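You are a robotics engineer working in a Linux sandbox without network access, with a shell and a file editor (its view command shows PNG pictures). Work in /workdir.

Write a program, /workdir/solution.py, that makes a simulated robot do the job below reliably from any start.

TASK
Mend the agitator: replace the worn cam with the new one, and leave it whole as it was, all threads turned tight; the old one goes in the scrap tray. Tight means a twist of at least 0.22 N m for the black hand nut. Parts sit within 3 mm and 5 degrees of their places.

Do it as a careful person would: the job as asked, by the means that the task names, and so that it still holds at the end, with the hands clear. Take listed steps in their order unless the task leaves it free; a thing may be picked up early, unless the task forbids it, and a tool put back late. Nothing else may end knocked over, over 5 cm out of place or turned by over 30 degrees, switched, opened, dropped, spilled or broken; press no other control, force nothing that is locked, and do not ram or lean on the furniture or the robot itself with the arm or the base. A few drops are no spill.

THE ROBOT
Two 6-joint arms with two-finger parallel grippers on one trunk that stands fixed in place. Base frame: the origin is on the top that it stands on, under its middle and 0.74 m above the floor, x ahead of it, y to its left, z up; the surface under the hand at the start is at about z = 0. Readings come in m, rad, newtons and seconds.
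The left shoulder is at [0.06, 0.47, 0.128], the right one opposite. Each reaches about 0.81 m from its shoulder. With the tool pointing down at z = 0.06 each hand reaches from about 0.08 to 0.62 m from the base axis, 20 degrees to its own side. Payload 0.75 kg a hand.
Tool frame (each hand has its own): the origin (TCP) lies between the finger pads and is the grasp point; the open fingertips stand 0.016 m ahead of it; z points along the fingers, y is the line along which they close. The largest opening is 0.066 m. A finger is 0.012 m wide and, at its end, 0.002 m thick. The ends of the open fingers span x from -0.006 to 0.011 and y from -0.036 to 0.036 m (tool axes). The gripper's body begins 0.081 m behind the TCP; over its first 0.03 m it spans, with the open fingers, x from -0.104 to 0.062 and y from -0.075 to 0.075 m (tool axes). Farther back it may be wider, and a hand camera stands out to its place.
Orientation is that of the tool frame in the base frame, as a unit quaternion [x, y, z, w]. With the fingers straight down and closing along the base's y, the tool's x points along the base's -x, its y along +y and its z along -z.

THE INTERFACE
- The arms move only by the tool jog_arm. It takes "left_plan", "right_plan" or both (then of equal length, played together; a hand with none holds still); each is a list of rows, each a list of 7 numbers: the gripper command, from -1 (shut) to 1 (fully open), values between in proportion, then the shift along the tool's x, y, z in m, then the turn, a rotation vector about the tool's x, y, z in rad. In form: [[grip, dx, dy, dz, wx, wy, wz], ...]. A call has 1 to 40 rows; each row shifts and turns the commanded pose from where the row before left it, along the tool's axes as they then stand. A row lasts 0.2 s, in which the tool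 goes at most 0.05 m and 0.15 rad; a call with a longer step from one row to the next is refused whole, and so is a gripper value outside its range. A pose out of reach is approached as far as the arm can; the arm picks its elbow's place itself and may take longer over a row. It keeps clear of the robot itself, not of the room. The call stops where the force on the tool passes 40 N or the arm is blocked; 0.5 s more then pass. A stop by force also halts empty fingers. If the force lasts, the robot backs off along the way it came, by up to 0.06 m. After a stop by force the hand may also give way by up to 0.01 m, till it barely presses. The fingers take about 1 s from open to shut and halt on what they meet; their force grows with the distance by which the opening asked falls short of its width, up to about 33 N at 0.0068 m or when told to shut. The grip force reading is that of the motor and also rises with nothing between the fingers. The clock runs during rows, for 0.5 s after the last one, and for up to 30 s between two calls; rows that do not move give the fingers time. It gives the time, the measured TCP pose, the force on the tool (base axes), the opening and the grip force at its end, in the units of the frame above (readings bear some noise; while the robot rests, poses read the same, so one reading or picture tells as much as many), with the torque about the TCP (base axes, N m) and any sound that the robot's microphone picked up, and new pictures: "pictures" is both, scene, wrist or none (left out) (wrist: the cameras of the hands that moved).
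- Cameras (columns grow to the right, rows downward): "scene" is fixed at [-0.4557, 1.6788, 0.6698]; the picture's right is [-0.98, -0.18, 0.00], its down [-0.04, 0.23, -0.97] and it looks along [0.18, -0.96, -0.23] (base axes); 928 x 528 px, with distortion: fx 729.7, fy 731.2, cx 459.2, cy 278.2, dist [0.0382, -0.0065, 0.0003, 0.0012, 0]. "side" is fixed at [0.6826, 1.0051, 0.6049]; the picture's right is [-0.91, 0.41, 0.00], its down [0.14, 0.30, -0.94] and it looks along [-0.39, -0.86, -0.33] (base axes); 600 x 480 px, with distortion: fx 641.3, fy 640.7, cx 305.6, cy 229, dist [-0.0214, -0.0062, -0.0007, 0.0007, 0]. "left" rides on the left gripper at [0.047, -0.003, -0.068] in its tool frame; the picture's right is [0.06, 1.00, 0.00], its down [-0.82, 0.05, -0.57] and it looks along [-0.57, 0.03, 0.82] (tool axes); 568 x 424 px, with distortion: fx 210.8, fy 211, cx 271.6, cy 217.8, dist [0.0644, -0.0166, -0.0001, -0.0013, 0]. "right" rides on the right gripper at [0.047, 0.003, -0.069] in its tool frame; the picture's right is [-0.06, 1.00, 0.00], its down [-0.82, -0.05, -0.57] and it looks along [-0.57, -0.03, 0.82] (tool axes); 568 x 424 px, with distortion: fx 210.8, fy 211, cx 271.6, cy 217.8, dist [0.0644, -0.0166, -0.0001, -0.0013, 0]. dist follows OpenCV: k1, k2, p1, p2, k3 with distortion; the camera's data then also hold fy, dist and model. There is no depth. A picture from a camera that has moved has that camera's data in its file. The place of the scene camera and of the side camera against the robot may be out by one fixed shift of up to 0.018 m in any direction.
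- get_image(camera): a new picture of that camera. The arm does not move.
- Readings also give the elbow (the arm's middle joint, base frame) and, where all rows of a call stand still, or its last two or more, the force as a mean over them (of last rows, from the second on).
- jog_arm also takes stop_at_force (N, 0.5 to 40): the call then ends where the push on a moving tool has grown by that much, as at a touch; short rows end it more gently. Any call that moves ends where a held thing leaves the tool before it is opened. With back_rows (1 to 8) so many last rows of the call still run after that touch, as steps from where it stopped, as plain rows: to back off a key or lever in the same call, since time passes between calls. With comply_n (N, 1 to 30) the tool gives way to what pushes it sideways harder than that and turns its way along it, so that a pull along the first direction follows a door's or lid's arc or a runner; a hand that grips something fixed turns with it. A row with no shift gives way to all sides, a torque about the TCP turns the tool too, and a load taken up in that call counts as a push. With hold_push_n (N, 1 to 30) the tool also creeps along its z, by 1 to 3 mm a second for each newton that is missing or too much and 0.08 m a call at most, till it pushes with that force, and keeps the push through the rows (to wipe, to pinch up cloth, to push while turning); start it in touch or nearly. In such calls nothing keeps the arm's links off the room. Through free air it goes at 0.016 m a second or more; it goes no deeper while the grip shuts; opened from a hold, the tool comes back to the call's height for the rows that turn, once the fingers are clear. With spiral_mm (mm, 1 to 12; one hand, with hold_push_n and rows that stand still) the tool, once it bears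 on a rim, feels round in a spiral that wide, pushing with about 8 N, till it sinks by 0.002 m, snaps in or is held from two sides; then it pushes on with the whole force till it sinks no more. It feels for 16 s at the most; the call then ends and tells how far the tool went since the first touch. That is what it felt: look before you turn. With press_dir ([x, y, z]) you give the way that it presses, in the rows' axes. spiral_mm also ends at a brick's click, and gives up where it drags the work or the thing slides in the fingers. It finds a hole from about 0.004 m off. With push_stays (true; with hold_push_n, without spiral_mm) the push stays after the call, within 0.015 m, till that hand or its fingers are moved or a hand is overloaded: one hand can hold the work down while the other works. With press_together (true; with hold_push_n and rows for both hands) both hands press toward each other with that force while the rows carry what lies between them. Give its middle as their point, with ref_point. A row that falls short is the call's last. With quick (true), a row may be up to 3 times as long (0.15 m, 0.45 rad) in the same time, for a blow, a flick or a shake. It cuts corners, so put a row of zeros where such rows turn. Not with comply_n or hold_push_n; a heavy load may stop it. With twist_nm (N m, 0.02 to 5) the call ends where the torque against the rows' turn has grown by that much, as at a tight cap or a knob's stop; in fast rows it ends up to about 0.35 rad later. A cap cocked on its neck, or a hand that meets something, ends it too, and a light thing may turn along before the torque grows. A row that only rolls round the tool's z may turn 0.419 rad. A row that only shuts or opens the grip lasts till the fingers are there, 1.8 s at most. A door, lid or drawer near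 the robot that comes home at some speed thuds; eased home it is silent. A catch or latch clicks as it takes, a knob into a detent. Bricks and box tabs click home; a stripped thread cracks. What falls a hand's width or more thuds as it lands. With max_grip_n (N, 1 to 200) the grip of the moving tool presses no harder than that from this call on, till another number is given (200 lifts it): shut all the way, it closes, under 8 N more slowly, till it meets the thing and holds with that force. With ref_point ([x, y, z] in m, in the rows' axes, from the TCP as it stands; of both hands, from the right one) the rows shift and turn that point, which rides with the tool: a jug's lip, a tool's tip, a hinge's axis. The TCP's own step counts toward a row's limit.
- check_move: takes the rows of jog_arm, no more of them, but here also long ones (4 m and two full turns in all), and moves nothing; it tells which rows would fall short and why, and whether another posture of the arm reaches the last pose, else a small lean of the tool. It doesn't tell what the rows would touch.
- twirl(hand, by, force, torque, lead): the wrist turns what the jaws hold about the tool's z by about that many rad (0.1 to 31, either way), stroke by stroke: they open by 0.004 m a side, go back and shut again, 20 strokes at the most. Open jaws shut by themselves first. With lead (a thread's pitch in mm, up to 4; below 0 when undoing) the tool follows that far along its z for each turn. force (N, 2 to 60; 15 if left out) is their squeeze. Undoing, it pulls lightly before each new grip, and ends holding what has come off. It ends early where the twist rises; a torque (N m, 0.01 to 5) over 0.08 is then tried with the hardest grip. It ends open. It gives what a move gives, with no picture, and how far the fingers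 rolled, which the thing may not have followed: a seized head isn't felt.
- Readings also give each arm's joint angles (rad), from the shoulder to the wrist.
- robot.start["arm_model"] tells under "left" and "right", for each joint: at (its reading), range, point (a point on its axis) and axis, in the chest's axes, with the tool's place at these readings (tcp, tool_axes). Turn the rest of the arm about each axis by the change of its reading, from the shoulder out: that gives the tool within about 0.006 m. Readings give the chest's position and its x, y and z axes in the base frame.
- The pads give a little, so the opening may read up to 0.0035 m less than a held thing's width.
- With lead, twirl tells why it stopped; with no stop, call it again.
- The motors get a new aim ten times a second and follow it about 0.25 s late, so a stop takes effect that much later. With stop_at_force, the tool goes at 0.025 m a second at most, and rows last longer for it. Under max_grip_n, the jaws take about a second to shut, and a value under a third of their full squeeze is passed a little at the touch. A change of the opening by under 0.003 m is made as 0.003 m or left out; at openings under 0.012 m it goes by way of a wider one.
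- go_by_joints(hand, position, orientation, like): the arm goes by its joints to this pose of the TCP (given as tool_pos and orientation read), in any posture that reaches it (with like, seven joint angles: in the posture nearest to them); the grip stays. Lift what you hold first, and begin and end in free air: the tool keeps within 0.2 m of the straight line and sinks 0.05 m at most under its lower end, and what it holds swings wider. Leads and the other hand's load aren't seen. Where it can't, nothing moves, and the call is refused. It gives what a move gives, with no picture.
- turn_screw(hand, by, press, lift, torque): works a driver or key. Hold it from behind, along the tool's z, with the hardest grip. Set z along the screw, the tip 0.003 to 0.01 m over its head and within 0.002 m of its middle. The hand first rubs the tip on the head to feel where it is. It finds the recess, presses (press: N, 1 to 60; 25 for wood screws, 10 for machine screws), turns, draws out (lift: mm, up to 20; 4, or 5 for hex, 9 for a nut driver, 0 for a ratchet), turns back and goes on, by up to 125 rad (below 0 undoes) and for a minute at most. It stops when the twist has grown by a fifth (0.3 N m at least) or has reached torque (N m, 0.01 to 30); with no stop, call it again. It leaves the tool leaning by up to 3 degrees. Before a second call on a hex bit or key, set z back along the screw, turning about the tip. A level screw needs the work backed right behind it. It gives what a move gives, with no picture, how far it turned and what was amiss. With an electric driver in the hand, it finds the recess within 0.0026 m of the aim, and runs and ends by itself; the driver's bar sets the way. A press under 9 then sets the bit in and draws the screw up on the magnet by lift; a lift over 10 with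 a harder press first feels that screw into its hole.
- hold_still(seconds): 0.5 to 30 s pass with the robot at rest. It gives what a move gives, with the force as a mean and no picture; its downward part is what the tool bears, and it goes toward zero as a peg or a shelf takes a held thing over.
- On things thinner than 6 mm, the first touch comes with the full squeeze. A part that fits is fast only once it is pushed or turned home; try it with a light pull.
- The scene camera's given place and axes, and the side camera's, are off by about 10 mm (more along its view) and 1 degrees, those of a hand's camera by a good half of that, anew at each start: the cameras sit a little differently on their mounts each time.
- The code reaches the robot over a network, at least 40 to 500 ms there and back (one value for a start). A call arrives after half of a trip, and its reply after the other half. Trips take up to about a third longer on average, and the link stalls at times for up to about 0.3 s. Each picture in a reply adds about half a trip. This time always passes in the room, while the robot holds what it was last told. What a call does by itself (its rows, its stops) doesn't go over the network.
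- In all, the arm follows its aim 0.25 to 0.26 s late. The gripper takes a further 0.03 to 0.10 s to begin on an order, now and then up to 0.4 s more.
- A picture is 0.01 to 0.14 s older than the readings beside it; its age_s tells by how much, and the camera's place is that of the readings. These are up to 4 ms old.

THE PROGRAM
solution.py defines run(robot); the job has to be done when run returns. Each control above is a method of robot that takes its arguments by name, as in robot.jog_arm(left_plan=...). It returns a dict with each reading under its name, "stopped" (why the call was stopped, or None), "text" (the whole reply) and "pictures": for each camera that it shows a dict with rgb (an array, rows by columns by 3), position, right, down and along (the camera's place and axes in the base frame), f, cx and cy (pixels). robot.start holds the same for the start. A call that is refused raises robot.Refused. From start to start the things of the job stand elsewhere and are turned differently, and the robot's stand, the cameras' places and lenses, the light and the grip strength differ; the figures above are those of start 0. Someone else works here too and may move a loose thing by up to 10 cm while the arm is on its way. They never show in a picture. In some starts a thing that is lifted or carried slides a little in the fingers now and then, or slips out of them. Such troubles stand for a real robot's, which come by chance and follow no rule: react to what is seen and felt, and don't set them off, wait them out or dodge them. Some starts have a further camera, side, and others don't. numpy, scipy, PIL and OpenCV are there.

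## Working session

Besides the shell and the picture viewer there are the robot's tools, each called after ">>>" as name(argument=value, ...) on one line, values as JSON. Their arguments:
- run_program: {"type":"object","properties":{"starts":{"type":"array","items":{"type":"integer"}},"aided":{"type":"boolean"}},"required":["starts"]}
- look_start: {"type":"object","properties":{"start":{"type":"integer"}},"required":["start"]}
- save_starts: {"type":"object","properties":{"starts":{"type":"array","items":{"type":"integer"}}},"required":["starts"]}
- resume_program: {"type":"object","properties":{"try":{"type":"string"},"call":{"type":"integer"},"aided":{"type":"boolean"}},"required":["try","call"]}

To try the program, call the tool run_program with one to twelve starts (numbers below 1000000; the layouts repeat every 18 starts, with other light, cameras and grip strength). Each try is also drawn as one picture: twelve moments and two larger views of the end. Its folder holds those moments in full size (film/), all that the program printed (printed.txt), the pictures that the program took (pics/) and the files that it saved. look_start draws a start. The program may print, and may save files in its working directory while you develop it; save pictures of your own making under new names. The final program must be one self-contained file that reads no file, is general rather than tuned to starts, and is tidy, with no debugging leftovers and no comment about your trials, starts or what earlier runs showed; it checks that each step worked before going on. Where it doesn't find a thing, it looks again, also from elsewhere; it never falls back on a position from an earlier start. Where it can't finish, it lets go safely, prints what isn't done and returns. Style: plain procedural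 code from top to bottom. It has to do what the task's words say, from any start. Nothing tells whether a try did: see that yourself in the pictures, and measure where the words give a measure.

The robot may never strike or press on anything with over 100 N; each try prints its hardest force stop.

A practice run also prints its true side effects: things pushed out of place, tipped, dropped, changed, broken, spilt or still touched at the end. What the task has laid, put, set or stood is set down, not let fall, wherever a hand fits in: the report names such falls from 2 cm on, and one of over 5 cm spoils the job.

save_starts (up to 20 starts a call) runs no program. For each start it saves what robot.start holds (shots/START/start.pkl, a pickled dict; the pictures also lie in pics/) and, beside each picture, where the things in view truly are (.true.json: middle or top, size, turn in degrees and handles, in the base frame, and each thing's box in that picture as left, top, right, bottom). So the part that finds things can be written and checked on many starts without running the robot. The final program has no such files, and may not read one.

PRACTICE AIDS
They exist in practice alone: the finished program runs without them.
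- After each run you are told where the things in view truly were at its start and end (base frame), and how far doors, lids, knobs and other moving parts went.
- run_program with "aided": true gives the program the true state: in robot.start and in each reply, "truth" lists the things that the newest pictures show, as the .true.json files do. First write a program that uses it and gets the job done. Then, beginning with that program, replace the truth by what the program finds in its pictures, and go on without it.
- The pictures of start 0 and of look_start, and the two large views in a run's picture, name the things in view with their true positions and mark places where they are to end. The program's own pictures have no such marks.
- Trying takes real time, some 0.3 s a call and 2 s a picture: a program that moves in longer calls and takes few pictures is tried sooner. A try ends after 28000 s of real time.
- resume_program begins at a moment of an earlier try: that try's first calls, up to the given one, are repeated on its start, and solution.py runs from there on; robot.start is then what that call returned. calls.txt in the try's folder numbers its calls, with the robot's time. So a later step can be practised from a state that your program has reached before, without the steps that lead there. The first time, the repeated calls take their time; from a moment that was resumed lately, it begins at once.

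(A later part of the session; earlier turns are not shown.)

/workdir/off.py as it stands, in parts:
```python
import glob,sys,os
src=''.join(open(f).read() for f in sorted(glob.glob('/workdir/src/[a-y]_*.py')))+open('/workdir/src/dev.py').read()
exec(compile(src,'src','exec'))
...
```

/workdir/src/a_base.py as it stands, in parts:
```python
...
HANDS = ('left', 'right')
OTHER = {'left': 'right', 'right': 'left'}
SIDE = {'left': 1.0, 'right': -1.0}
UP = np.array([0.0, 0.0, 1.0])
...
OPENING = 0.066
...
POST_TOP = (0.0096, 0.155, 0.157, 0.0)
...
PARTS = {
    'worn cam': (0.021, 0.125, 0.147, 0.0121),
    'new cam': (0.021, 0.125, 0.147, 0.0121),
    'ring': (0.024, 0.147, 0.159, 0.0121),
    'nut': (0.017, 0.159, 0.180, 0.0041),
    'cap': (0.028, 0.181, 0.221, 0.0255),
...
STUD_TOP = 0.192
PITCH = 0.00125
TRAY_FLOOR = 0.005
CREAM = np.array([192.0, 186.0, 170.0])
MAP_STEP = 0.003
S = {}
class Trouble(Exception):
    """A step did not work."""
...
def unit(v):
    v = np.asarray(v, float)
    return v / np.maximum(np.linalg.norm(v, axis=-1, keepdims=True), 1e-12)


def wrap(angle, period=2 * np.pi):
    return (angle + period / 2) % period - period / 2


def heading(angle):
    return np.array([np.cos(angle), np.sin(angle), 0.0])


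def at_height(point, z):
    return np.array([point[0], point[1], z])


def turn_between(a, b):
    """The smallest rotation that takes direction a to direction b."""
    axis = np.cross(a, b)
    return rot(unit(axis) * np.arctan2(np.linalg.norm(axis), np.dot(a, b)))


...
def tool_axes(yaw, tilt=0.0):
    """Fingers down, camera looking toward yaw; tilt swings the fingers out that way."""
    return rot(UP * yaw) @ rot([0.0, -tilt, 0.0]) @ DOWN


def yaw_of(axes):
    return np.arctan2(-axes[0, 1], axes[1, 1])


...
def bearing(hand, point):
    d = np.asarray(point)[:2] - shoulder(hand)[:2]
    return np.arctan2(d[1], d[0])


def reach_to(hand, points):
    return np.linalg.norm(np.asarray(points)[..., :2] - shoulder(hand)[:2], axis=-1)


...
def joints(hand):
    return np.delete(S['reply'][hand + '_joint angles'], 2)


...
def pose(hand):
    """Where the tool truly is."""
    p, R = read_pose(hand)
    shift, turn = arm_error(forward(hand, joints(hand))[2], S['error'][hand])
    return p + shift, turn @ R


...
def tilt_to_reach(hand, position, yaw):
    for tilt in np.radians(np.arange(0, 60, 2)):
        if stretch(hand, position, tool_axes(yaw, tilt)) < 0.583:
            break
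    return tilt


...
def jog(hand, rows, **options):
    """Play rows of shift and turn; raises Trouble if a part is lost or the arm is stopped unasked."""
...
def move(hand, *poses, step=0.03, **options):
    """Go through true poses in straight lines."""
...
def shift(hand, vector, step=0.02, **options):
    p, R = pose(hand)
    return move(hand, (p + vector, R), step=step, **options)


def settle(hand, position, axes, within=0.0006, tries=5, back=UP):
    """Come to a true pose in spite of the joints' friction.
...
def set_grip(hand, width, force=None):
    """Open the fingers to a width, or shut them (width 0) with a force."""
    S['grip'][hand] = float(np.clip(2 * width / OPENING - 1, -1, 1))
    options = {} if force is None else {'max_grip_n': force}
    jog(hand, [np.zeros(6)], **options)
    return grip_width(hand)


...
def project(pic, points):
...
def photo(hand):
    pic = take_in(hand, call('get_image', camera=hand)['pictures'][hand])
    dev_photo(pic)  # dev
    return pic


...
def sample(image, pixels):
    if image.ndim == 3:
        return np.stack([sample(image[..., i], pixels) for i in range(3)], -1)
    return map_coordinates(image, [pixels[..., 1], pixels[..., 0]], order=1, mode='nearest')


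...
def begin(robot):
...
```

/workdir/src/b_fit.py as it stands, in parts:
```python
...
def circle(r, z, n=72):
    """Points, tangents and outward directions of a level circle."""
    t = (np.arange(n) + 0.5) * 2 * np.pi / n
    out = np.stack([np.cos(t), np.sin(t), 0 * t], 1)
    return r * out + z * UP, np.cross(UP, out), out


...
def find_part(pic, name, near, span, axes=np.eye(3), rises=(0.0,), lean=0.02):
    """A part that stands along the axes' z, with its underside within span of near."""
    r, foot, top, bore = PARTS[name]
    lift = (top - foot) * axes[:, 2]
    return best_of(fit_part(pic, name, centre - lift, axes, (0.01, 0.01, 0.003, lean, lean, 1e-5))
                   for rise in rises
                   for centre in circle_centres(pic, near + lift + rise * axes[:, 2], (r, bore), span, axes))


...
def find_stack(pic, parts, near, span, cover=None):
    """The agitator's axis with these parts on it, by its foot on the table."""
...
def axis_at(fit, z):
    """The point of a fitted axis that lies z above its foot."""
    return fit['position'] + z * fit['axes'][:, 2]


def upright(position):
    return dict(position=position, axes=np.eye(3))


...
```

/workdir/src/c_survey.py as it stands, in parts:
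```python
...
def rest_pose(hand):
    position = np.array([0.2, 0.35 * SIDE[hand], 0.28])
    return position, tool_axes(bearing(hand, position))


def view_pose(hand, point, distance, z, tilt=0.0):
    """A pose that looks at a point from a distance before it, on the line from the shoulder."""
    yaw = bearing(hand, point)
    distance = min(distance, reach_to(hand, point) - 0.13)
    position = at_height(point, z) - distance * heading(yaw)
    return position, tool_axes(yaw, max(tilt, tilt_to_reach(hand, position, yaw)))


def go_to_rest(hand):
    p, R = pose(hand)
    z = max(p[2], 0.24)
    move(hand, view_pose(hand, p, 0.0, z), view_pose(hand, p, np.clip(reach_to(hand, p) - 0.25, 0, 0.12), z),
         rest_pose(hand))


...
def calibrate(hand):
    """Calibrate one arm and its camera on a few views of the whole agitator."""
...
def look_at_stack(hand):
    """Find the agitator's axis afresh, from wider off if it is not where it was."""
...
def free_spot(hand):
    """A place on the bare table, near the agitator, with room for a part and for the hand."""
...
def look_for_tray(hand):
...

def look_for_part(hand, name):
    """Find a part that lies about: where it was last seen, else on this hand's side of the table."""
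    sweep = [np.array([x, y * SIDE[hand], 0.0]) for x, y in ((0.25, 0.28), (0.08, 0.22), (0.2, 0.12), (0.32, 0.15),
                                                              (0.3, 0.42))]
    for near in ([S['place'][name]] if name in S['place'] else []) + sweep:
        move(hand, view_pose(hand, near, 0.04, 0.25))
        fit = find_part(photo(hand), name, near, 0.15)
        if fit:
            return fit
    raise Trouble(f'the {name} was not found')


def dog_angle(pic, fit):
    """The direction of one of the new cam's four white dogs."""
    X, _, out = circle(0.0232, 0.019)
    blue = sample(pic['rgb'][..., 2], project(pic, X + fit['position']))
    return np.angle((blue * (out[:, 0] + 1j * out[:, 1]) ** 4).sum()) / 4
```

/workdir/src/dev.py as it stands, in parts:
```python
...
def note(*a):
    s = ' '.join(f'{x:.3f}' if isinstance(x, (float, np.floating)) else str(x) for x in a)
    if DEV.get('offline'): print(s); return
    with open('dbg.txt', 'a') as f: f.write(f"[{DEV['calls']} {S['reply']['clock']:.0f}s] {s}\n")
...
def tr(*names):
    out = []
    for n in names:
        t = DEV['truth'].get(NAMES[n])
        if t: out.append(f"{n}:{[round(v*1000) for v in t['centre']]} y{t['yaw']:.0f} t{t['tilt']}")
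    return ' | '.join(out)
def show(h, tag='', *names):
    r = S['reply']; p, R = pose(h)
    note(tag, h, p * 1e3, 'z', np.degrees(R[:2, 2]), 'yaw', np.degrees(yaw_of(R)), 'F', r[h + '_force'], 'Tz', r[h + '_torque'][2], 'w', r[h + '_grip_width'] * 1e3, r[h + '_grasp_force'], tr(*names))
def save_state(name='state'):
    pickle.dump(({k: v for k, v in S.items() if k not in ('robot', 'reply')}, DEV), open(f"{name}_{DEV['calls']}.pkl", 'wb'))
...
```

View /workdir/v/a.png

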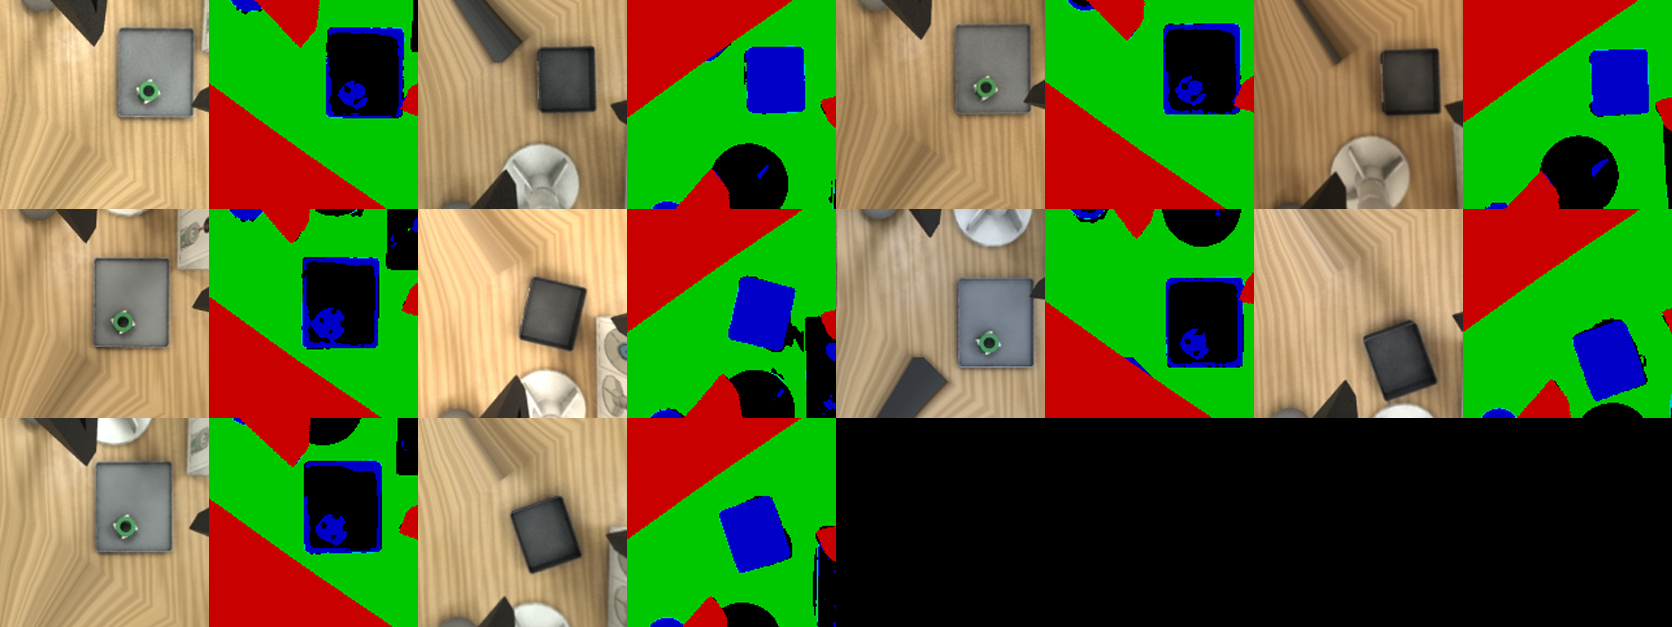

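```bash
cd /workdir && sed -i 's/(0.01, 0.01, 0.003, lean, lean, 1e-5))/(0.01, 0.01, 0.006, lean, lean, 1e-5))/' src/b_fit.py && cat > src/d_hands.py <<'EOF'
# ---------------------------------------------------------------- careful moves along an axis

PINCH = np.array([0.0, 0.0, 0.01])
PINCH_HEIGHT = {'cap': 0.019, 'nut': 0.015, 'ring': 0.0125, 'worn cam': 0.014, 'new cam': 0.015}
GRIP_FORCE = {'cap': 18, 'nut': 200, 'ring': 25, 'worn cam': 25, 'new cam': 25}
CLEAR = STUD_TOP + 0.009


def along(hand, point, line):
    """How high a point of the tool is on a line, and the way across from it to the line."""
    p, R = pose(hand)
    way, up = line['position'] - p - R @ point, line['axes'][:, 2]
    return -way @ up, way - (way @ up) * up


def nudge(hand, point, line, rise, steer=True):
    """One step along a line. The wrist, which has the least friction, steers the point onto it."""
    R = pose(hand)[1]
    wrist = np.array([0.0, 0.0, 0.2])
    lever, across = point + wrist, along(hand, point, line)[1] @ R
    turn = 0.8 * steer * np.cross(lever, np.clip(across, -0.005, 0.005)) / (lever @ lever) * [1, 1, 0]
    jog(hand, [np.r_[np.cross(turn, wrist) + rise * line['axes'][:, 2] @ R, turn]])


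def creep(hand, point, line, height, step=0.005, steer_above=0.0, give=0.005):
    """Slide a point of the tool to a height on a line, unless it is held back; gives the height reached.

    The arm is soft, so how far it lags behind its orders tells how hard it presses.
    """
    first = now = along(hand, point, line)[0]
    sense, lag = np.sign(height - now), 0.0
    while sense * (height - now) > 0.0007 and lag < give + 0.012 * (abs(now - first) < 0.006):
        asked, before = min(step, abs(height - now) + 0.0003), now
        nudge(hand, point, line, sense * asked, now > steer_above)
        now = along(hand, point, line)[0]
        lag = max(0.0, lag + asked - sense * (now - before))
        if abs(before - first) < 0.006 <= abs(now - first):
            lag = 0.0
        dev_creep(hand, point, line, lag)  # dev
    return now


def through(hand, point, line):
    """The line moved across so that it passes through a point of the tool."""
    return dict(line, position=line['position'] - along(hand, point, line)[1])


def hover(hand, point, place, axes):
    """Bring a point of the tool to a place, ready for going down."""
    position = place - axes @ point
    if np.linalg.norm(position - pose(hand)[0]) > 0.004:
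        move(hand, (position, axes))
    settle(hand, position, axes, within=0.0012, tries=3)


def roll(hand, angle, rise=0.0, step=0.4, **options):
    """Roll the hand about its own axis till its last joint stands at an angle."""
    turn = angle - joints(hand)[5]
    n = max(1, int(np.ceil(abs(turn) / step)))
    return jog(hand, [[0, 0, -rise / n, 0, 0, turn / n]] * n, **options)


# ---------------------------------------------------------------- taking and leaving parts

def tilt_for(hand, name):
    """How far the hand has to lean to take a part over the stud; the nut needs an upright hand."""
    place = at_height(S['stack'][hand]['position'], 0.25 if name == 'cap' else 0.23)
    return 0.0 if name == 'nut' else tilt_to_reach(hand, place, bearing(hand, place))


def grip_axes(hand, name, line, yaw=None):
    yaw = bearing(hand, line['position']) if yaw is None else yaw
    return turn_between(UP, line['axes'][:, 2]) @ tool_axes(yaw, tilt_for(hand, name))


def shut_on(hand, name, underside, up):
    """Shut the fingers on a part and note how it lies in them."""
    width = set_grip(hand, 0.0, GRIP_FORCE[name])
    show(hand, 'shut', name, 'base')  # dev
    if not -0.0045 < width - 2 * PARTS[name][0] < (0.0105 if 'cam' in name else 0.002):
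        raise Trouble(f'the fingers did not close on the {name}')
    p, R = pose(hand)
    S['held'][hand] = dict(name=name, width=width, offset=(underside - p) @ R * [1, 0, 1], up=up @ R)


def open_from(hand, name):
    """Open the fingers till they are just clear of a part."""
    held = S['held'].pop(hand, None)
    set_grip(hand, (held['width'] if held else 2 * PARTS[name][0]) + 0.014)


def see_held(hand, pic):
    """Measure how the part lies in the fingers now."""
    held = S['held'][hand]
    p, R = pic['tool']
    axes = turn_between(UP, R @ held['up'])
    fit = find_part(pic, held['name'], p + R @ held['offset'], 0.012, axes, (-0.006, 0.0, 0.006), 0.1)
    if fit is None:
        raise Trouble(f"the {held['name']} does not lie well in the fingers")
    held.update(offset=(fit['position'] - p) @ R, up=fit['axes'][:, 2] @ R)
    note('held', held['name'], held['offset'] * 1e3, np.degrees(held['up'][:2]), fit['share'], fit['count'], fit['colour'])  # dev
    return fit


def carry_axes(hand, yaw, up=UP):
    """The tool's axes that stand the held part upright."""
    held_up = S['held'][hand]['up']
    axes = tool_axes(yaw, np.arctan2(-held_up[0], -held_up[2]))
    return turn_between(axes @ held_up, up) @ axes


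def carry_pose(hand, underside, yaw=None):
    axes = carry_axes(hand, bearing(hand, underside) if yaw is None else yaw)
    return underside - axes @ S['held'][hand]['offset'], axes


def before_stack(hand):
    """A point on the way between the agitator's top and the table."""
    foot = S['stack'][hand]['position']
    return at_height(foot, CLEAR) - 0.08 * heading(bearing(hand, foot))


def line_up_over_stack(hand, name):
    """Bring the open hand over the agitator's axis."""
    stack, height = look_at_stack(hand), PARTS['cap'][2] + 0.017 if 'cap' in S['on'] else CLEAR + 0.013
    for _ in range(3):
        aim = axis_at(stack, height)
        hover(hand, PINCH, aim, grip_axes(hand, name, stack))
        stack = find_stack(photo(hand), S['on'], stack['position'], 0.02) or look_at_stack(hand)
        S['stack'][hand] = stack
        dev_stack(hand, stack)  # dev
        if np.linalg.norm(along(hand, PINCH, stack)[1]) < 0.0025:
            return stack
    raise Trouble('the hand did not come to rest over the agitator')


def reach_down(hand, line, height):
    if creep(hand, PINCH, line, height, step=0.007) > height + 0.003:
        raise Trouble('the fingers met something on their way down')


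def take_off(hand, name):
    """Take the uppermost part off the agitator."""
    stack, foot = line_up_over_stack(hand, name), PARTS[name][1]
    reach_down(hand, stack, foot + PINCH_HEIGHT[name])
    if name == 'nut':
        foot = unscrew(hand, stack)
    else:
        shut_on(hand, name, axis_at(stack, foot), stack['axes'][:, 2])
    point = S['held'][hand]['offset']
    line = through(hand, point, stack)
    if name == 'cap':
        creep(hand, point, line, foot + 0.009, steer_above=1.0, give=0.022)
    if creep(hand, point, line, CLEAR, step=0.007, give=0.008) < CLEAR - 0.004:
        raise Trouble(f'the {name} did not come off')
    S['on'].remove(name)
    S['place'][name] = at_height(stack['position'], 0.0)
    roll(hand, 0.0)
    move(hand, carry_pose(hand, before_stack(hand)))
    see_held(hand, photo(hand))


def pick_up(hand, name):
    """Take a part that stands on the table or in a tray."""
    fit = look_for_part(hand, name)
    for _ in range(4):
        line, yaw = upright(fit['position']), bearing(hand, fit['position'])
        if name == 'new cam':
            yaw += wrap(fit['dogs'] + np.pi / 4 - yaw, np.pi / 2)
        axes = grip_axes(hand, name, line, yaw)
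        hover(hand, PINCH, axis_at(line, 0.06), axes)
        fit = see_part(hand, name, line['position'], 0.03) or look_for_part(hand, name)
        line = upright(fit['position'])
        if np.linalg.norm(along(hand, PINCH, line)[1]) < 0.003 and along(hand, PINCH, line)[0] < 0.08:
            break
    else:
        raise Trouble(f'the hand did not come to rest over the {name}')
    reach_down(hand, line, PINCH_HEIGHT[name])
    shut_on(hand, name, line['position'], UP)
    shift(hand, 0.07 * UP, step=0.015)
    see_held(hand, photo(hand))


def set_down(hand, spot):
    """Stand the held part on a spot, let go of it and look at it."""
    name, point, line = S['held'][hand]['name'], S['held'][hand]['offset'], upright(spot)
    S['place'][name] = spot
    move(hand, carry_pose(hand, spot + 0.1 * UP), carry_pose(hand, spot + 0.05 * UP))
    move(hand, carry_pose(hand, spot + 0.025 * UP), step=0.01)
    for _ in range(3):
        shift(hand, -(along(hand, point, line)[0] + 0.012) * UP, step=0.005, stop_at_force=4)
        note('set down', along(hand, point, line)[0] * 1e3)  # dev
        if along(hand, point, line)[0] < 0.006:
            break
    else:
        raise Trouble(f'something is in the way of the {name}')
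    open_from(hand, name)
    shift(hand, 0.07 * UP, step=0.015)
    set_grip(hand, OPENING)
    return see_part(hand, name, spot, 0.04)


def line_up_part(hand):
    """Bring the held part over the stud, upright on the agitator's axis."""
    held, stack = S['held'][hand], S['stack'][hand]
    p, R = pose(hand)
    move(hand, carry_pose(hand, at_height(p, max(0.12, p[2] - 0.025)), yaw_of(R)), carry_pose(hand, before_stack(hand)))
    for attempt in range(5):
        pic = photo(hand)
        cover = see_held(hand, pic)
        seen = find_stack(pic, S['on'], stack['position'], 0.012 if attempt else 0.12, cover)
        dev_stack(hand, seen)  # dev
        stack = S['stack'][hand] = seen or stack
        height, across = along(hand, held['offset'], stack)
        lean = np.linalg.norm(np.cross(pose(hand)[1] @ held['up'], stack['axes'][:, 2]))
        note('line up', height * 1e3, across * 1e3, np.degrees(lean))  # dev
        if np.linalg.norm(across) < 0.002 and lean < 0.025 and height > STUD_TOP + 0.003:
            return stack
        hover(hand, held['offset'], axis_at(stack, CLEAR + 0.002),
              carry_axes(hand, bearing(hand, stack['position']), stack['axes'][:, 2]))
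    raise Trouble(f"the {held['name']} could not be lined up with the stud")


def put_on(hand, name):
    """Lower the held part onto the agitator, make it fast and check that it sits."""
    stack, seat = line_up_part(hand), PARTS[name][1]
    point = S['held'][hand]['offset']
    mouth, depth = (STUD_TOP, 0.018 if name == 'nut' else 0.004) if name in ('nut', 'cap') else (POST_TOP[2], 0.008)
    for _ in range(2):
        nudge(hand, point, stack, 0.0)
    creep(hand, point, stack, mouth + 0.003)
    height = creep(hand, point, stack, seat - 0.002, step=0.003, steer_above=mouth - 0.002, give=0.003)
    if height > mouth - depth:
        raise Trouble(f'the {name} did not go onto the agitator')
    if name == 'cap':
        press_home(hand, stack)
    open_from(hand, name)
    S['on'].append(name)
    if name == 'nut':
        screw_on(hand, stack, height)
    leave_stack(hand, name, stack)


def leave_stack(hand, name, stack):
    """Draw the hand off a part and check that it sits in its place."""
    creep(hand, PINCH, through(hand, PINCH, stack), max(CLEAR + 0.013, PARTS[name][2] + 0.015), step=0.012, give=0.02)
    roll(hand, 0.0)
    set_grip(hand, OPENING)
    fit = find_part(photo(hand), name, axis_at(stack, PARTS[name][1]), 0.012, stack['axes'], (0.0, 0.006))
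    if fit is None:
        raise Trouble(f'the {name} is not seen in its place')
    note('seated', name, (fit['position'] - axis_at(stack, PARTS[name][1])) * 1e3, np.degrees(fit['axes'][:2, 2]), fit['share'], tr(name, 'base'))  # dev
    if (fit['position'] - stack['position']) @ stack['axes'][:, 2] > PARTS[name][1] + 0.002:
        raise Trouble(f'the {name} stands too high')


# ---------------------------------------------------------------- the nut and the cap

ROLL_END = 2.85
THREAD_START = 0.167


def regrip_nut(hand, stack, height, angle):
    """Open, roll the hand back to an angle and take the nut, whose underside is at a height."""
    open_from(hand, 'nut')
    roll(hand, angle)
    for _ in range(3):
        now, across = along(hand, PINCH, stack)
        rise = height + PINCH_HEIGHT['nut'] - now
        if abs(rise) < 0.0015 and np.linalg.norm(across) < 0.0008:
            break
        nudge(hand, PINCH, stack, np.clip(rise, -0.004, 0.004))
    shut_on(hand, 'nut', axis_at(stack, height), stack['axes'][:, 2])


def twist(hand):
    """The torque with which the hand is screwing in."""
    return -np.array(S['reply'][hand + '_torque']) @ pose(hand)[1][:, 2]


def unscrew(hand, stack):
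    """Undo the nut stroke by stroke till it follows a light pull; gives its height then."""
    height, rise = PARTS['nut'][1], 2 * ROLL_END * PITCH / (2 * np.pi)
    for stroke in range(16):
        regrip_nut(hand, stack, height, ROLL_END)
        if stroke == 0:
            roll(hand, ROLL_END - 0.8, step=0.2)
        roll(hand, -ROLL_END, rise)
        height = min(height + rise, THREAD_START)
        if height > THREAD_START - 0.0005:
            before = along(hand, PINCH, stack)[0]
            nudge(hand, PINCH, stack, 0.013, False)
            note('pull', (along(hand, PINCH, stack)[0] - before) * 1e3, S['reply'][hand + '_force'], tr('nut'))  # dev
            if along(hand, PINCH, stack)[0] > before + 0.003:
                return height
            nudge(hand, PINCH, stack, -0.013, False)
    raise Trouble('the nut did not come loose')


def screw_on(hand, stack, height):
    """Run the nut down its thread and turn it tight."""
    rise = 2 * ROLL_END * PITCH / (2 * np.pi)
    for stroke in range(16):
        regrip_nut(hand, stack, height, -ROLL_END)
        if stroke == 0:
            nudge(hand, PINCH, stack, -0.003, False)
        roll(hand, -ROLL_END + 0.2)
        reply = roll(hand, ROLL_END, -rise, step=0.25, twist_nm=0.2)
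        height = max(height - rise, PARTS['nut'][1])
        note('stroke', stroke, joints(hand)[5], twist(hand), tr('nut', 'base'))  # dev
        if reply['stopped'] and tighten(hand):
            open_from(hand, 'nut')
            return
    raise Trouble('the nut did not get tight')


def tighten(hand):
    """Turn on in small steps till the twist is well over what is asked."""
    for _ in range(15):
        note('tighten', joints(hand)[5], twist(hand))  # dev
        if twist(hand) > TIGHT:
            return True
        if joints(hand)[5] > ROLL_END:
            break
        jog(hand, [[0, 0, 0, 0, 0, 0.08]])
    return False


def press_home(hand, stack):
    """Press the cap down till it clicks."""
    down = -stack['axes'][:, 2] @ pose(hand)[1]
    for push in (14, 22, 29):
        reply = jog(hand, [np.zeros(6)] * 8, hold_push_n=push, press_dir=down.tolist())
        note('press', push, along(hand, S['held'][hand]['offset'], stack)[0] * 1e3, S['reply'][hand + '_force'], tr('cap', 'base'))  # dev
        if 'click' in reply['text']:
            break


# ---------------------------------------------------------------- the helping hand

def hold_agitator(hand):
    """Take the auger from the side and press the agitator onto the table."""
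    grip = axis_at(look_at_stack(hand), 0.103)
    yaw = bearing(hand, grip)
    axes = tool_axes(yaw, np.radians(85))
    ahead = axes[:, 2]
    move(hand, (at_height(grip, 0.25) - 0.11 * ahead, tool_axes(yaw, np.radians(30))),
         (grip - 0.11 * ahead + 0.07 * UP, axes), (grip - 0.085 * ahead, axes))
    settle(hand, grip - 0.05 * ahead, axes, within=0.0015, tries=2, back=-ahead)
    move(hand, (grip - 0.025 * ahead, axes), step=0.01)
    move(hand, (grip, axes), step=0.01)
    S['holding'] = hand
    width = set_grip(hand, 0.0, 200)
    show(hand, 'hold')  # dev
    if abs(width - 0.049) > 0.005:
        let_go_of_agitator()
        raise Trouble('the fingers did not close on the auger')
    down = -(UP + 0.15 * heading(yaw)) @ pose(hand)[1]
    jog(hand, [np.zeros(6)] * 8, hold_push_n=15, press_dir=unit(down).tolist(), push_stays=True)
    show(hand, 'pressed')  # dev


def let_go_of_agitator():
    hand = S['holding']
    if hand:
        shift(hand, 0.006 * UP)
        show(hand, 'eased')  # dev
        set_grip(hand, OPENING)
        show(hand, 'opened')  # dev
        S['holding'] = None
        p, R = pose(hand)
        back = p - 0.09 * R[:, 2]
        move(hand, (back, R), (back + 0.07 * UP, R), (at_height(back, 0.26), tool_axes(yaw_of(R), np.radians(25))),
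             step=0.02)
        go_to_rest(hand)


EOF
cat > src/e_job.py <<'EOF'
# ---------------------------------------------------------------- the job

def make_ready(hand):
    """The helping hand holds the agitator, except while it is needed itself."""
    helper = OTHER[S['worker']]
    if hand == helper:
        let_go_of_agitator()
    elif not S['holding']:
        hold_agitator(helper)


def fetch(hand, name):
    if hand not in S['held']:
        (take_off if name in S['on'] else pick_up)(hand, name)


def set_up(hand, name):
    calibrate(hand)


def put_aside(hand, name):
    make_ready(hand)
    if hand not in S['held']:
        S['spot'] = free_spot(hand)
    fetch(hand, name)
    set_down(hand, S['spot'])


def scrap(hand, name):
    make_ready(hand)
    if hand not in S['held']:
        S['spot'] = look_for_tray(hand)
    fetch(hand, name)
    set_down(hand, S['spot'])


def mount(hand, name):
    make_ready(hand)
    if hand not in S['held']:
        look_at_stack(hand)
    fetch(hand, name)
    put_on(hand, name)


def recover(hand):
    raise Trouble('no recovery yet')


def attempt(step, hand, name):
    """Do a step; after a mishap get the hand clear and try again."""
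    for tries_left in (3, 2, 1, 0):
        try:
            step(hand, name)
            go_to_rest(hand)
            return
        except Trouble as trouble:
            note('TROUBLE', step.__name__, hand, name, trouble)  # dev
            if not tries_left:
                raise
            recover(hand)


def steps():
    worker = S['worker']
    return [(put_aside, worker, 'cap'), (put_aside, worker, 'nut'), (put_aside, worker, 'ring'),
            (scrap, 'right', 'worn cam'), (mount, 'left', 'new cam'),
            (mount, worker, 'ring'), (mount, worker, 'nut'), (mount, worker, 'cap')]


def get_ready(robot):
    begin(robot)
    S.update(on=['worn cam', 'ring', 'nut', 'cap'], holding=None, done=0)
    for hand in HANDS:
        move(hand, rest_pose(hand))
    for hand in HANDS:
        attempt(set_up, hand, None)
    S['worker'] = min(HANDS, key=lambda hand: reach_to(hand, S['stack'][hand]['position']))


def work():
    for step, hand, name in steps()[S['done']:]:
        save_state()  # dev
        note('=====', step.__name__, hand, name)  # dev
        attempt(step, hand, name)
        S['done'] += 1
    save_state()  # dev
    let_go_of_agitator()


EOF
python3 - <<'EOF'
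s=open('/workdir/src/c_survey.py').read()
old=s[s.index("def look_for_part(hand, name):"):]
new='''def dog_angle(pic, fit):
    """The direction of one of the new cam's four white dogs."""
    X, _, out = circle(0.0232, 0.019)
    blue = sample(pic['rgb'][..., 2], project(pic, X + fit['position']))
    return np.angle((blue * (out[:, 0] + 1j * out[:, 1]) ** 4).sum()) / 4


def see_part(hand, name, near, span):
    """Look from where the hand is for a part that stands about."""
    pic = photo(hand)
    fit = find_part(pic, name, near, span)
    note('see', name, fit and (fit['position'] * 1e3, np.degrees(fit['axes'][:2, 2]), round(fit['share'], 2), fit['count'], fit['colour']), tr(name))  # dev
    if fit:
        S['place'][name] = fit['position']
        fit['dogs'] = dog_angle(pic, fit)
    return fit


def look_for_part(hand, name):
    """Find a part that stands about: where it was last seen, else on this hand's side of the table."""
    sweep = [np.array([x, y * SIDE[hand], 0.0])
             for x, y in ((0.25, 0.28), (0.08, 0.22), (0.2, 0.12), (0.32, 0.15), (0.3, 0.42))]
    for near in ([at_height(S['place'][name], 0.0)] if name in S['place'] else []) + sweep:
        move(hand, view_pose(hand, near, 0.04, 0.25))
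        fit = see_part(hand, name, near, 0.15)
        if fit:
            return fit
    raise Trouble(f'the {name} was not found')


'''
s=s.replace(old,new)
open('/workdir/src/c_survey.py','w').write(s)
s=open('/workdir/src/a_base.py').read()
s=s.replace("TRAY_FLOOR = 0.005\n","TIGHT = 0.45\nTRAY_FLOOR = 0.005\n")
open('/workdir/src/a_base.py','w').write(s)
open('/workdir/src/dev.py','a').write('''
def dev_creep(hand, point, line, lag):
    h, a = along(hand, point, line); R = pose(hand)[1]
    note('     creep', f'{h*1e3:.1f}', (a @ R)[:2] * 1e3, f'lag {lag*1e3:.1f}', np.degrees(line['axes'][:, 2] @ R)[:2], 'Fz', S['reply'][hand + '_force'][2])
def dev_stack(hand, f):
    note('stack', hand, f and (f['position'] * 1e3, np.degrees(f['axes'][:2, 2]), round(f['share'], 2), f['count']), tr('base'))
''')
EOF
cat > f1.py <<'EOF'
def run(robot):
    get_ready(robot)
    work()
EOF
cat mk.sh; ./mk.sh f1.py; python3 -c "import ast;ast.parse(open('solution.py').read())"; python3 -m pyflakes solution.py 2>/dev/null | head
```

```text
#!/bin/bash
# mk.sh script.py : dev build
cd /workdir; cat src/[a-y]_*.py src/dev.py $1 > solution.py; python3 -m py_compile solution.py
```

>>> run_program(starts=[0,5,13], aided=true)

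```text
start 0: the program crashed; ended at 640 s after 507 calls; force stops 0; side effects: agitator auger is still touched; picture: runs/018_start0/film.png
truly, at the start (base frame, m): agitator base middle [0.218, -0.028, 0.096], turned -53.0 degrees; agitator auger middle [0.218, -0.028, 0.09], turned -53.0 degrees; new cam middle [0.295, 0.285, 0.016], turned -90.0 degrees; thrust ring middle [0.218, -0.028, 0.153], turned -53.0 degrees; black hand nut middle [0.218, -0.028, 0.169], turned -53.0 degrees; blue softener cap middle [0.218, -0.028, 0.201], turned -53.0 degrees; worn cam middle [0.218, -0.028, 0.136], turned -53.0 degrees; scrap tray top [0.308, -0.278, 0.005], turned -115.0 degrees; scrap tray middle [0.308, -0.278, 0.015], turned -115.0 degrees; agitator leaflet middle [0.53, -0.021, 0.133], turned -95.0 degrees; spares tray middle [0.315, 0.24, 0.007], turned -90.0 degrees
truly, at the end (base frame, m): agitator base middle [0.221, -0.035, 0.096], turned -52.0 degrees; agitator auger middle [0.221, -0.035, 0.09], turned -52.0 degrees; new cam middle [0.221, -0.035, 0.136], turned -122.0 degrees; thrust ring middle [0.221, -0.034, 0.153], turned -47.0 degrees; black hand nut middle [0.221, -0.035, 0.169], turned -110.0 degrees; blue softener cap middle [0.257, -0.161, 0.02], turned 13.0 degrees; worn cam middle [0.306, -0.282, 0.016], turned -96.0 degrees; scrap tray top [0.312, -0.281, 0.005], turned -117.0 degrees; scrap tray middle [0.312, -0.281, 0.015], turned -117.0 degrees; agitator leaflet middle [0.53, -0.021, 0.133], turned -95.0 degrees; spares tray middle [0.315, 0.24, 0.007], turned -90.0 degrees
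Traceback (most recent call last):
  File "solution.py", line 1331, in attempt
    step(hand, name)
    ~~~~^^^^^^^^^^^^
  File "solution.py", line 1320, in mount
    put_on(hand, name)
    ~~~~~~^^^^^^^^^^^^
  File "solution.py", line 1142, in put_on
    leave_stack(hand, name, stack)
    ~~~~~~~~~~~^^^^^^^^^^^^^^^^^^^
  File "solution.py", line 1152, in leave_stack
    raise Trouble(f'the {name} is not seen in its place')
<run_path>.Trouble: the cap is not seen in its place

During handling of the above exception, another exception occurred:

Traceback (most recent call last):
  File "solution.py", line 1415, in run
    work()
    ~~~~^^
  File "solution.py", line 1362, in work
    attempt(step, hand, name)
    ~~~~~~~^^^^^^^^^^^^^^^^^^
  File "solution.py", line 1338, in attempt
    recover(hand)
    ~~~~~~~^^^^^^
  File "solution.py", line 1324, in recover
    raise Trouble('no recovery yet')
<run_path>.Trouble: no recovery yet

start 5: the program crashed; ended at 696 s after 474 calls; force stops 0; side effects: agitator auger is still touched; agitator cup is still touched; picture: runs/018_start5/film.png
truly, at the start (base frame, m): agitator base middle [0.18, -0.115, 0.096], turned -80.0 degrees; agitator auger middle [0.18, -0.115, 0.09], turned -80.0 degrees; new cam middle [0.245, 0.235, 0.016], turned -90.0 degrees; thrust ring middle [0.18, -0.115, 0.153], turned -80.0 degrees; black hand nut middle [0.18, -0.115, 0.169], turned -80.0 degrees; blue softener cap middle [0.18, -0.115, 0.201], turned -80.0 degrees; worn cam middle [0.18, -0.115, 0.136], turned -80.0 degrees; scrap tray top [0.263, -0.328, 0.005], turned -93.0 degrees; scrap tray middle [0.263, -0.328, 0.015], turned -93.0 degrees; spares tray middle [0.265, 0.19, 0.007], turned -90.0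 degrees; agitator leaflet middle [0.479, -0.036, 0.133], turned -95.0 degrees
truly, at the end (base frame, m): agitator base middle [0.181, -0.118, 0.096], turned -79.0 degrees; agitator auger middle [0.182, -0.119, 0.09], turned -77.0 degrees; new cam middle [0.181, -0.119, 0.136], turned -127.0 degrees; thrust ring middle [0.181, -0.118, 0.153], turned -75.0 degrees; black hand nut middle [0.181, -0.118, 0.169], turned -142.0 degrees; blue softener cap middle [0.101, -0.259, 0.084], turned -71.0 degrees; worn cam middle [0.263, -0.328, 0.016], turned -113.0 degrees; scrap tray top [0.263, -0.328, 0.005], turned -93.0 degrees; scrap tray middle [0.263, -0.328, 0.015], turned -93.0 degrees; agitator leaflet middle [0.479, -0.036, 0.133], turned -95.0 degrees; spares tray middle [0.265, 0.19, 0.007], turned -90.0 degrees
Traceback (most recent call last):
  File "solution.py", line 1331, in attempt
    step(hand, name)
    ~~~~^^^^^^^^^^^^
  File "solution.py", line 1319, in mount
    fetch(hand, name)
    ~~~~~^^^^^^^^^^^^
  File "solution.py", line 1292, in fetch
    (take_off if name in S['on'] else pick_up)(hand, name)
    ~~~~~~~~~~~~~~~~~~~~~~~~~~~~~~~~~~~~~~~~~~^^^^^^^^^^^^
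  File "solution.py", line 1082, in pick_up
    see_held(hand, photo(hand))
    ~~~~~~~~^^^^^^^^^^^^^^^^^^^
  File "solution.py", line 1000, in see_held
    raise Trouble(f"the {held['name']} does not lie well in the fingers")
<run_path>.Trouble: the cap does not lie well in the fingers

During handling of the above exception, another exception occurred:

Traceback (most recent call last):
  File "solution.py", line 1415, in run
    work()
    ~~~~^^
  File "solution.py", line 1362, in work
    attempt(step, hand, name)
    ~~~~~~~^^^^^^^^^^^^^^^^^^
  File "solution.py", line 1338, in attempt
    recover(hand)
    ~~~~~~~^^^^^^
  File "solution.py", line 1324, in recover
    raise Trouble('no recovery yet')
<run_path>.Trouble: no recovery yet

start 13: the program crashed; ended at 215 s after 196 calls; force stops 0; side effects: agitator auger is still touched; agitator nut is still touched; picture: runs/018_start13/film.png
truly, at the start (base frame, m): agitator base middle [0.26, 0.025, 0.096], turned -89.0 degrees; agitator auger middle [0.26, 0.025, 0.09], turned -89.0 degrees; new cam middle [0.245, 0.335, 0.016], turned -90.0 degrees; thrust ring middle [0.26, 0.025, 0.153], turned -89.0 degrees; black hand nut middle [0.26, 0.025, 0.169], turned -89.0 degrees; blue softener cap middle [0.26, 0.025, 0.201], turned -89.0 degrees; worn cam middle [0.26, 0.025, 0.136], turned -89.0 degrees; scrap tray top [0.245, -0.17, 0.005], turned -110.0 degrees; agitator leaflet middle [0.485, 0.007, 0.133], turned -88.0 degrees; scrap tray middle [0.245, -0.17, 0.015], turned -110.0 degrees; spares tray middle [0.265, 0.29, 0.007], turned -90.0 degrees
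truly, at the end (base frame, m): agitator base middle [0.262, 0.03, 0.096], turned -87.0 degrees; agitator auger middle [0.262, 0.03, 0.09], turned -87.0 degrees; new cam middle [0.245, 0.335, 0.016], turned -90.0 degrees; thrust ring middle [0.262, 0.03, 0.153], turned -87.0 degrees; black hand nut middle [0.262, 0.03, 0.169], turned -96.0 degrees; blue softener cap middle [0.1, 0.142, 0.02], turned -105.0 degrees; worn cam middle [0.262, 0.03, 0.136], turned -87.0 degrees; scrap tray top [0.245, -0.17, 0.005], turned -110.0 degrees; agitator leaflet middle [0.485, 0.007, 0.133], turned -88.0 degrees; scrap tray middle [0.245, -0.17, 0.015], turned -110.0 degrees; spares tray middle [0.265, 0.29, 0.007], turned -90.0 degrees
Traceback (most recent call last):
  File "solution.py", line 1331, in attempt
    step(hand, name)
    ~~~~^^^^^^^^^^^^
  File "solution.py", line 1303, in put_aside
    fetch(hand, name)
    ~~~~~^^^^^^^^^^^^
  File "solution.py", line 1292, in fetch
    (take_off if name in S['on'] else pick_up)(hand, name)
    ~~~~~~~~~~~~~~~~~~~~~~~~~~~~~~~~~~~~~~~~~~^^^^^^^^^^^^
  File "solution.py", line 1048, in take_off
    foot = unscrew(hand, stack)
  File "solution.py", line 1198, in unscrew
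    raise Trouble('the nut did not come loose')
<run_path>.Trouble: the nut did not come loose

During handling of the above exception, another exception occurred:

Traceback (most recent call last):
  File "solution.py", line 1415, in run
    work()
    ~~~~^^
  File "solution.py", line 1362, in work
    attempt(step, hand, name)
    ~~~~~~~^^^^^^^^^^^^^^^^^^
  File "solution.py", line 1338, in attempt
    recover(hand)
    ~~~~~~~^^^^^^
  File "solution.py", line 1324, in recover
    raise Trouble('no recovery yet')
<run_path>.Trouble: no recovery yet
```

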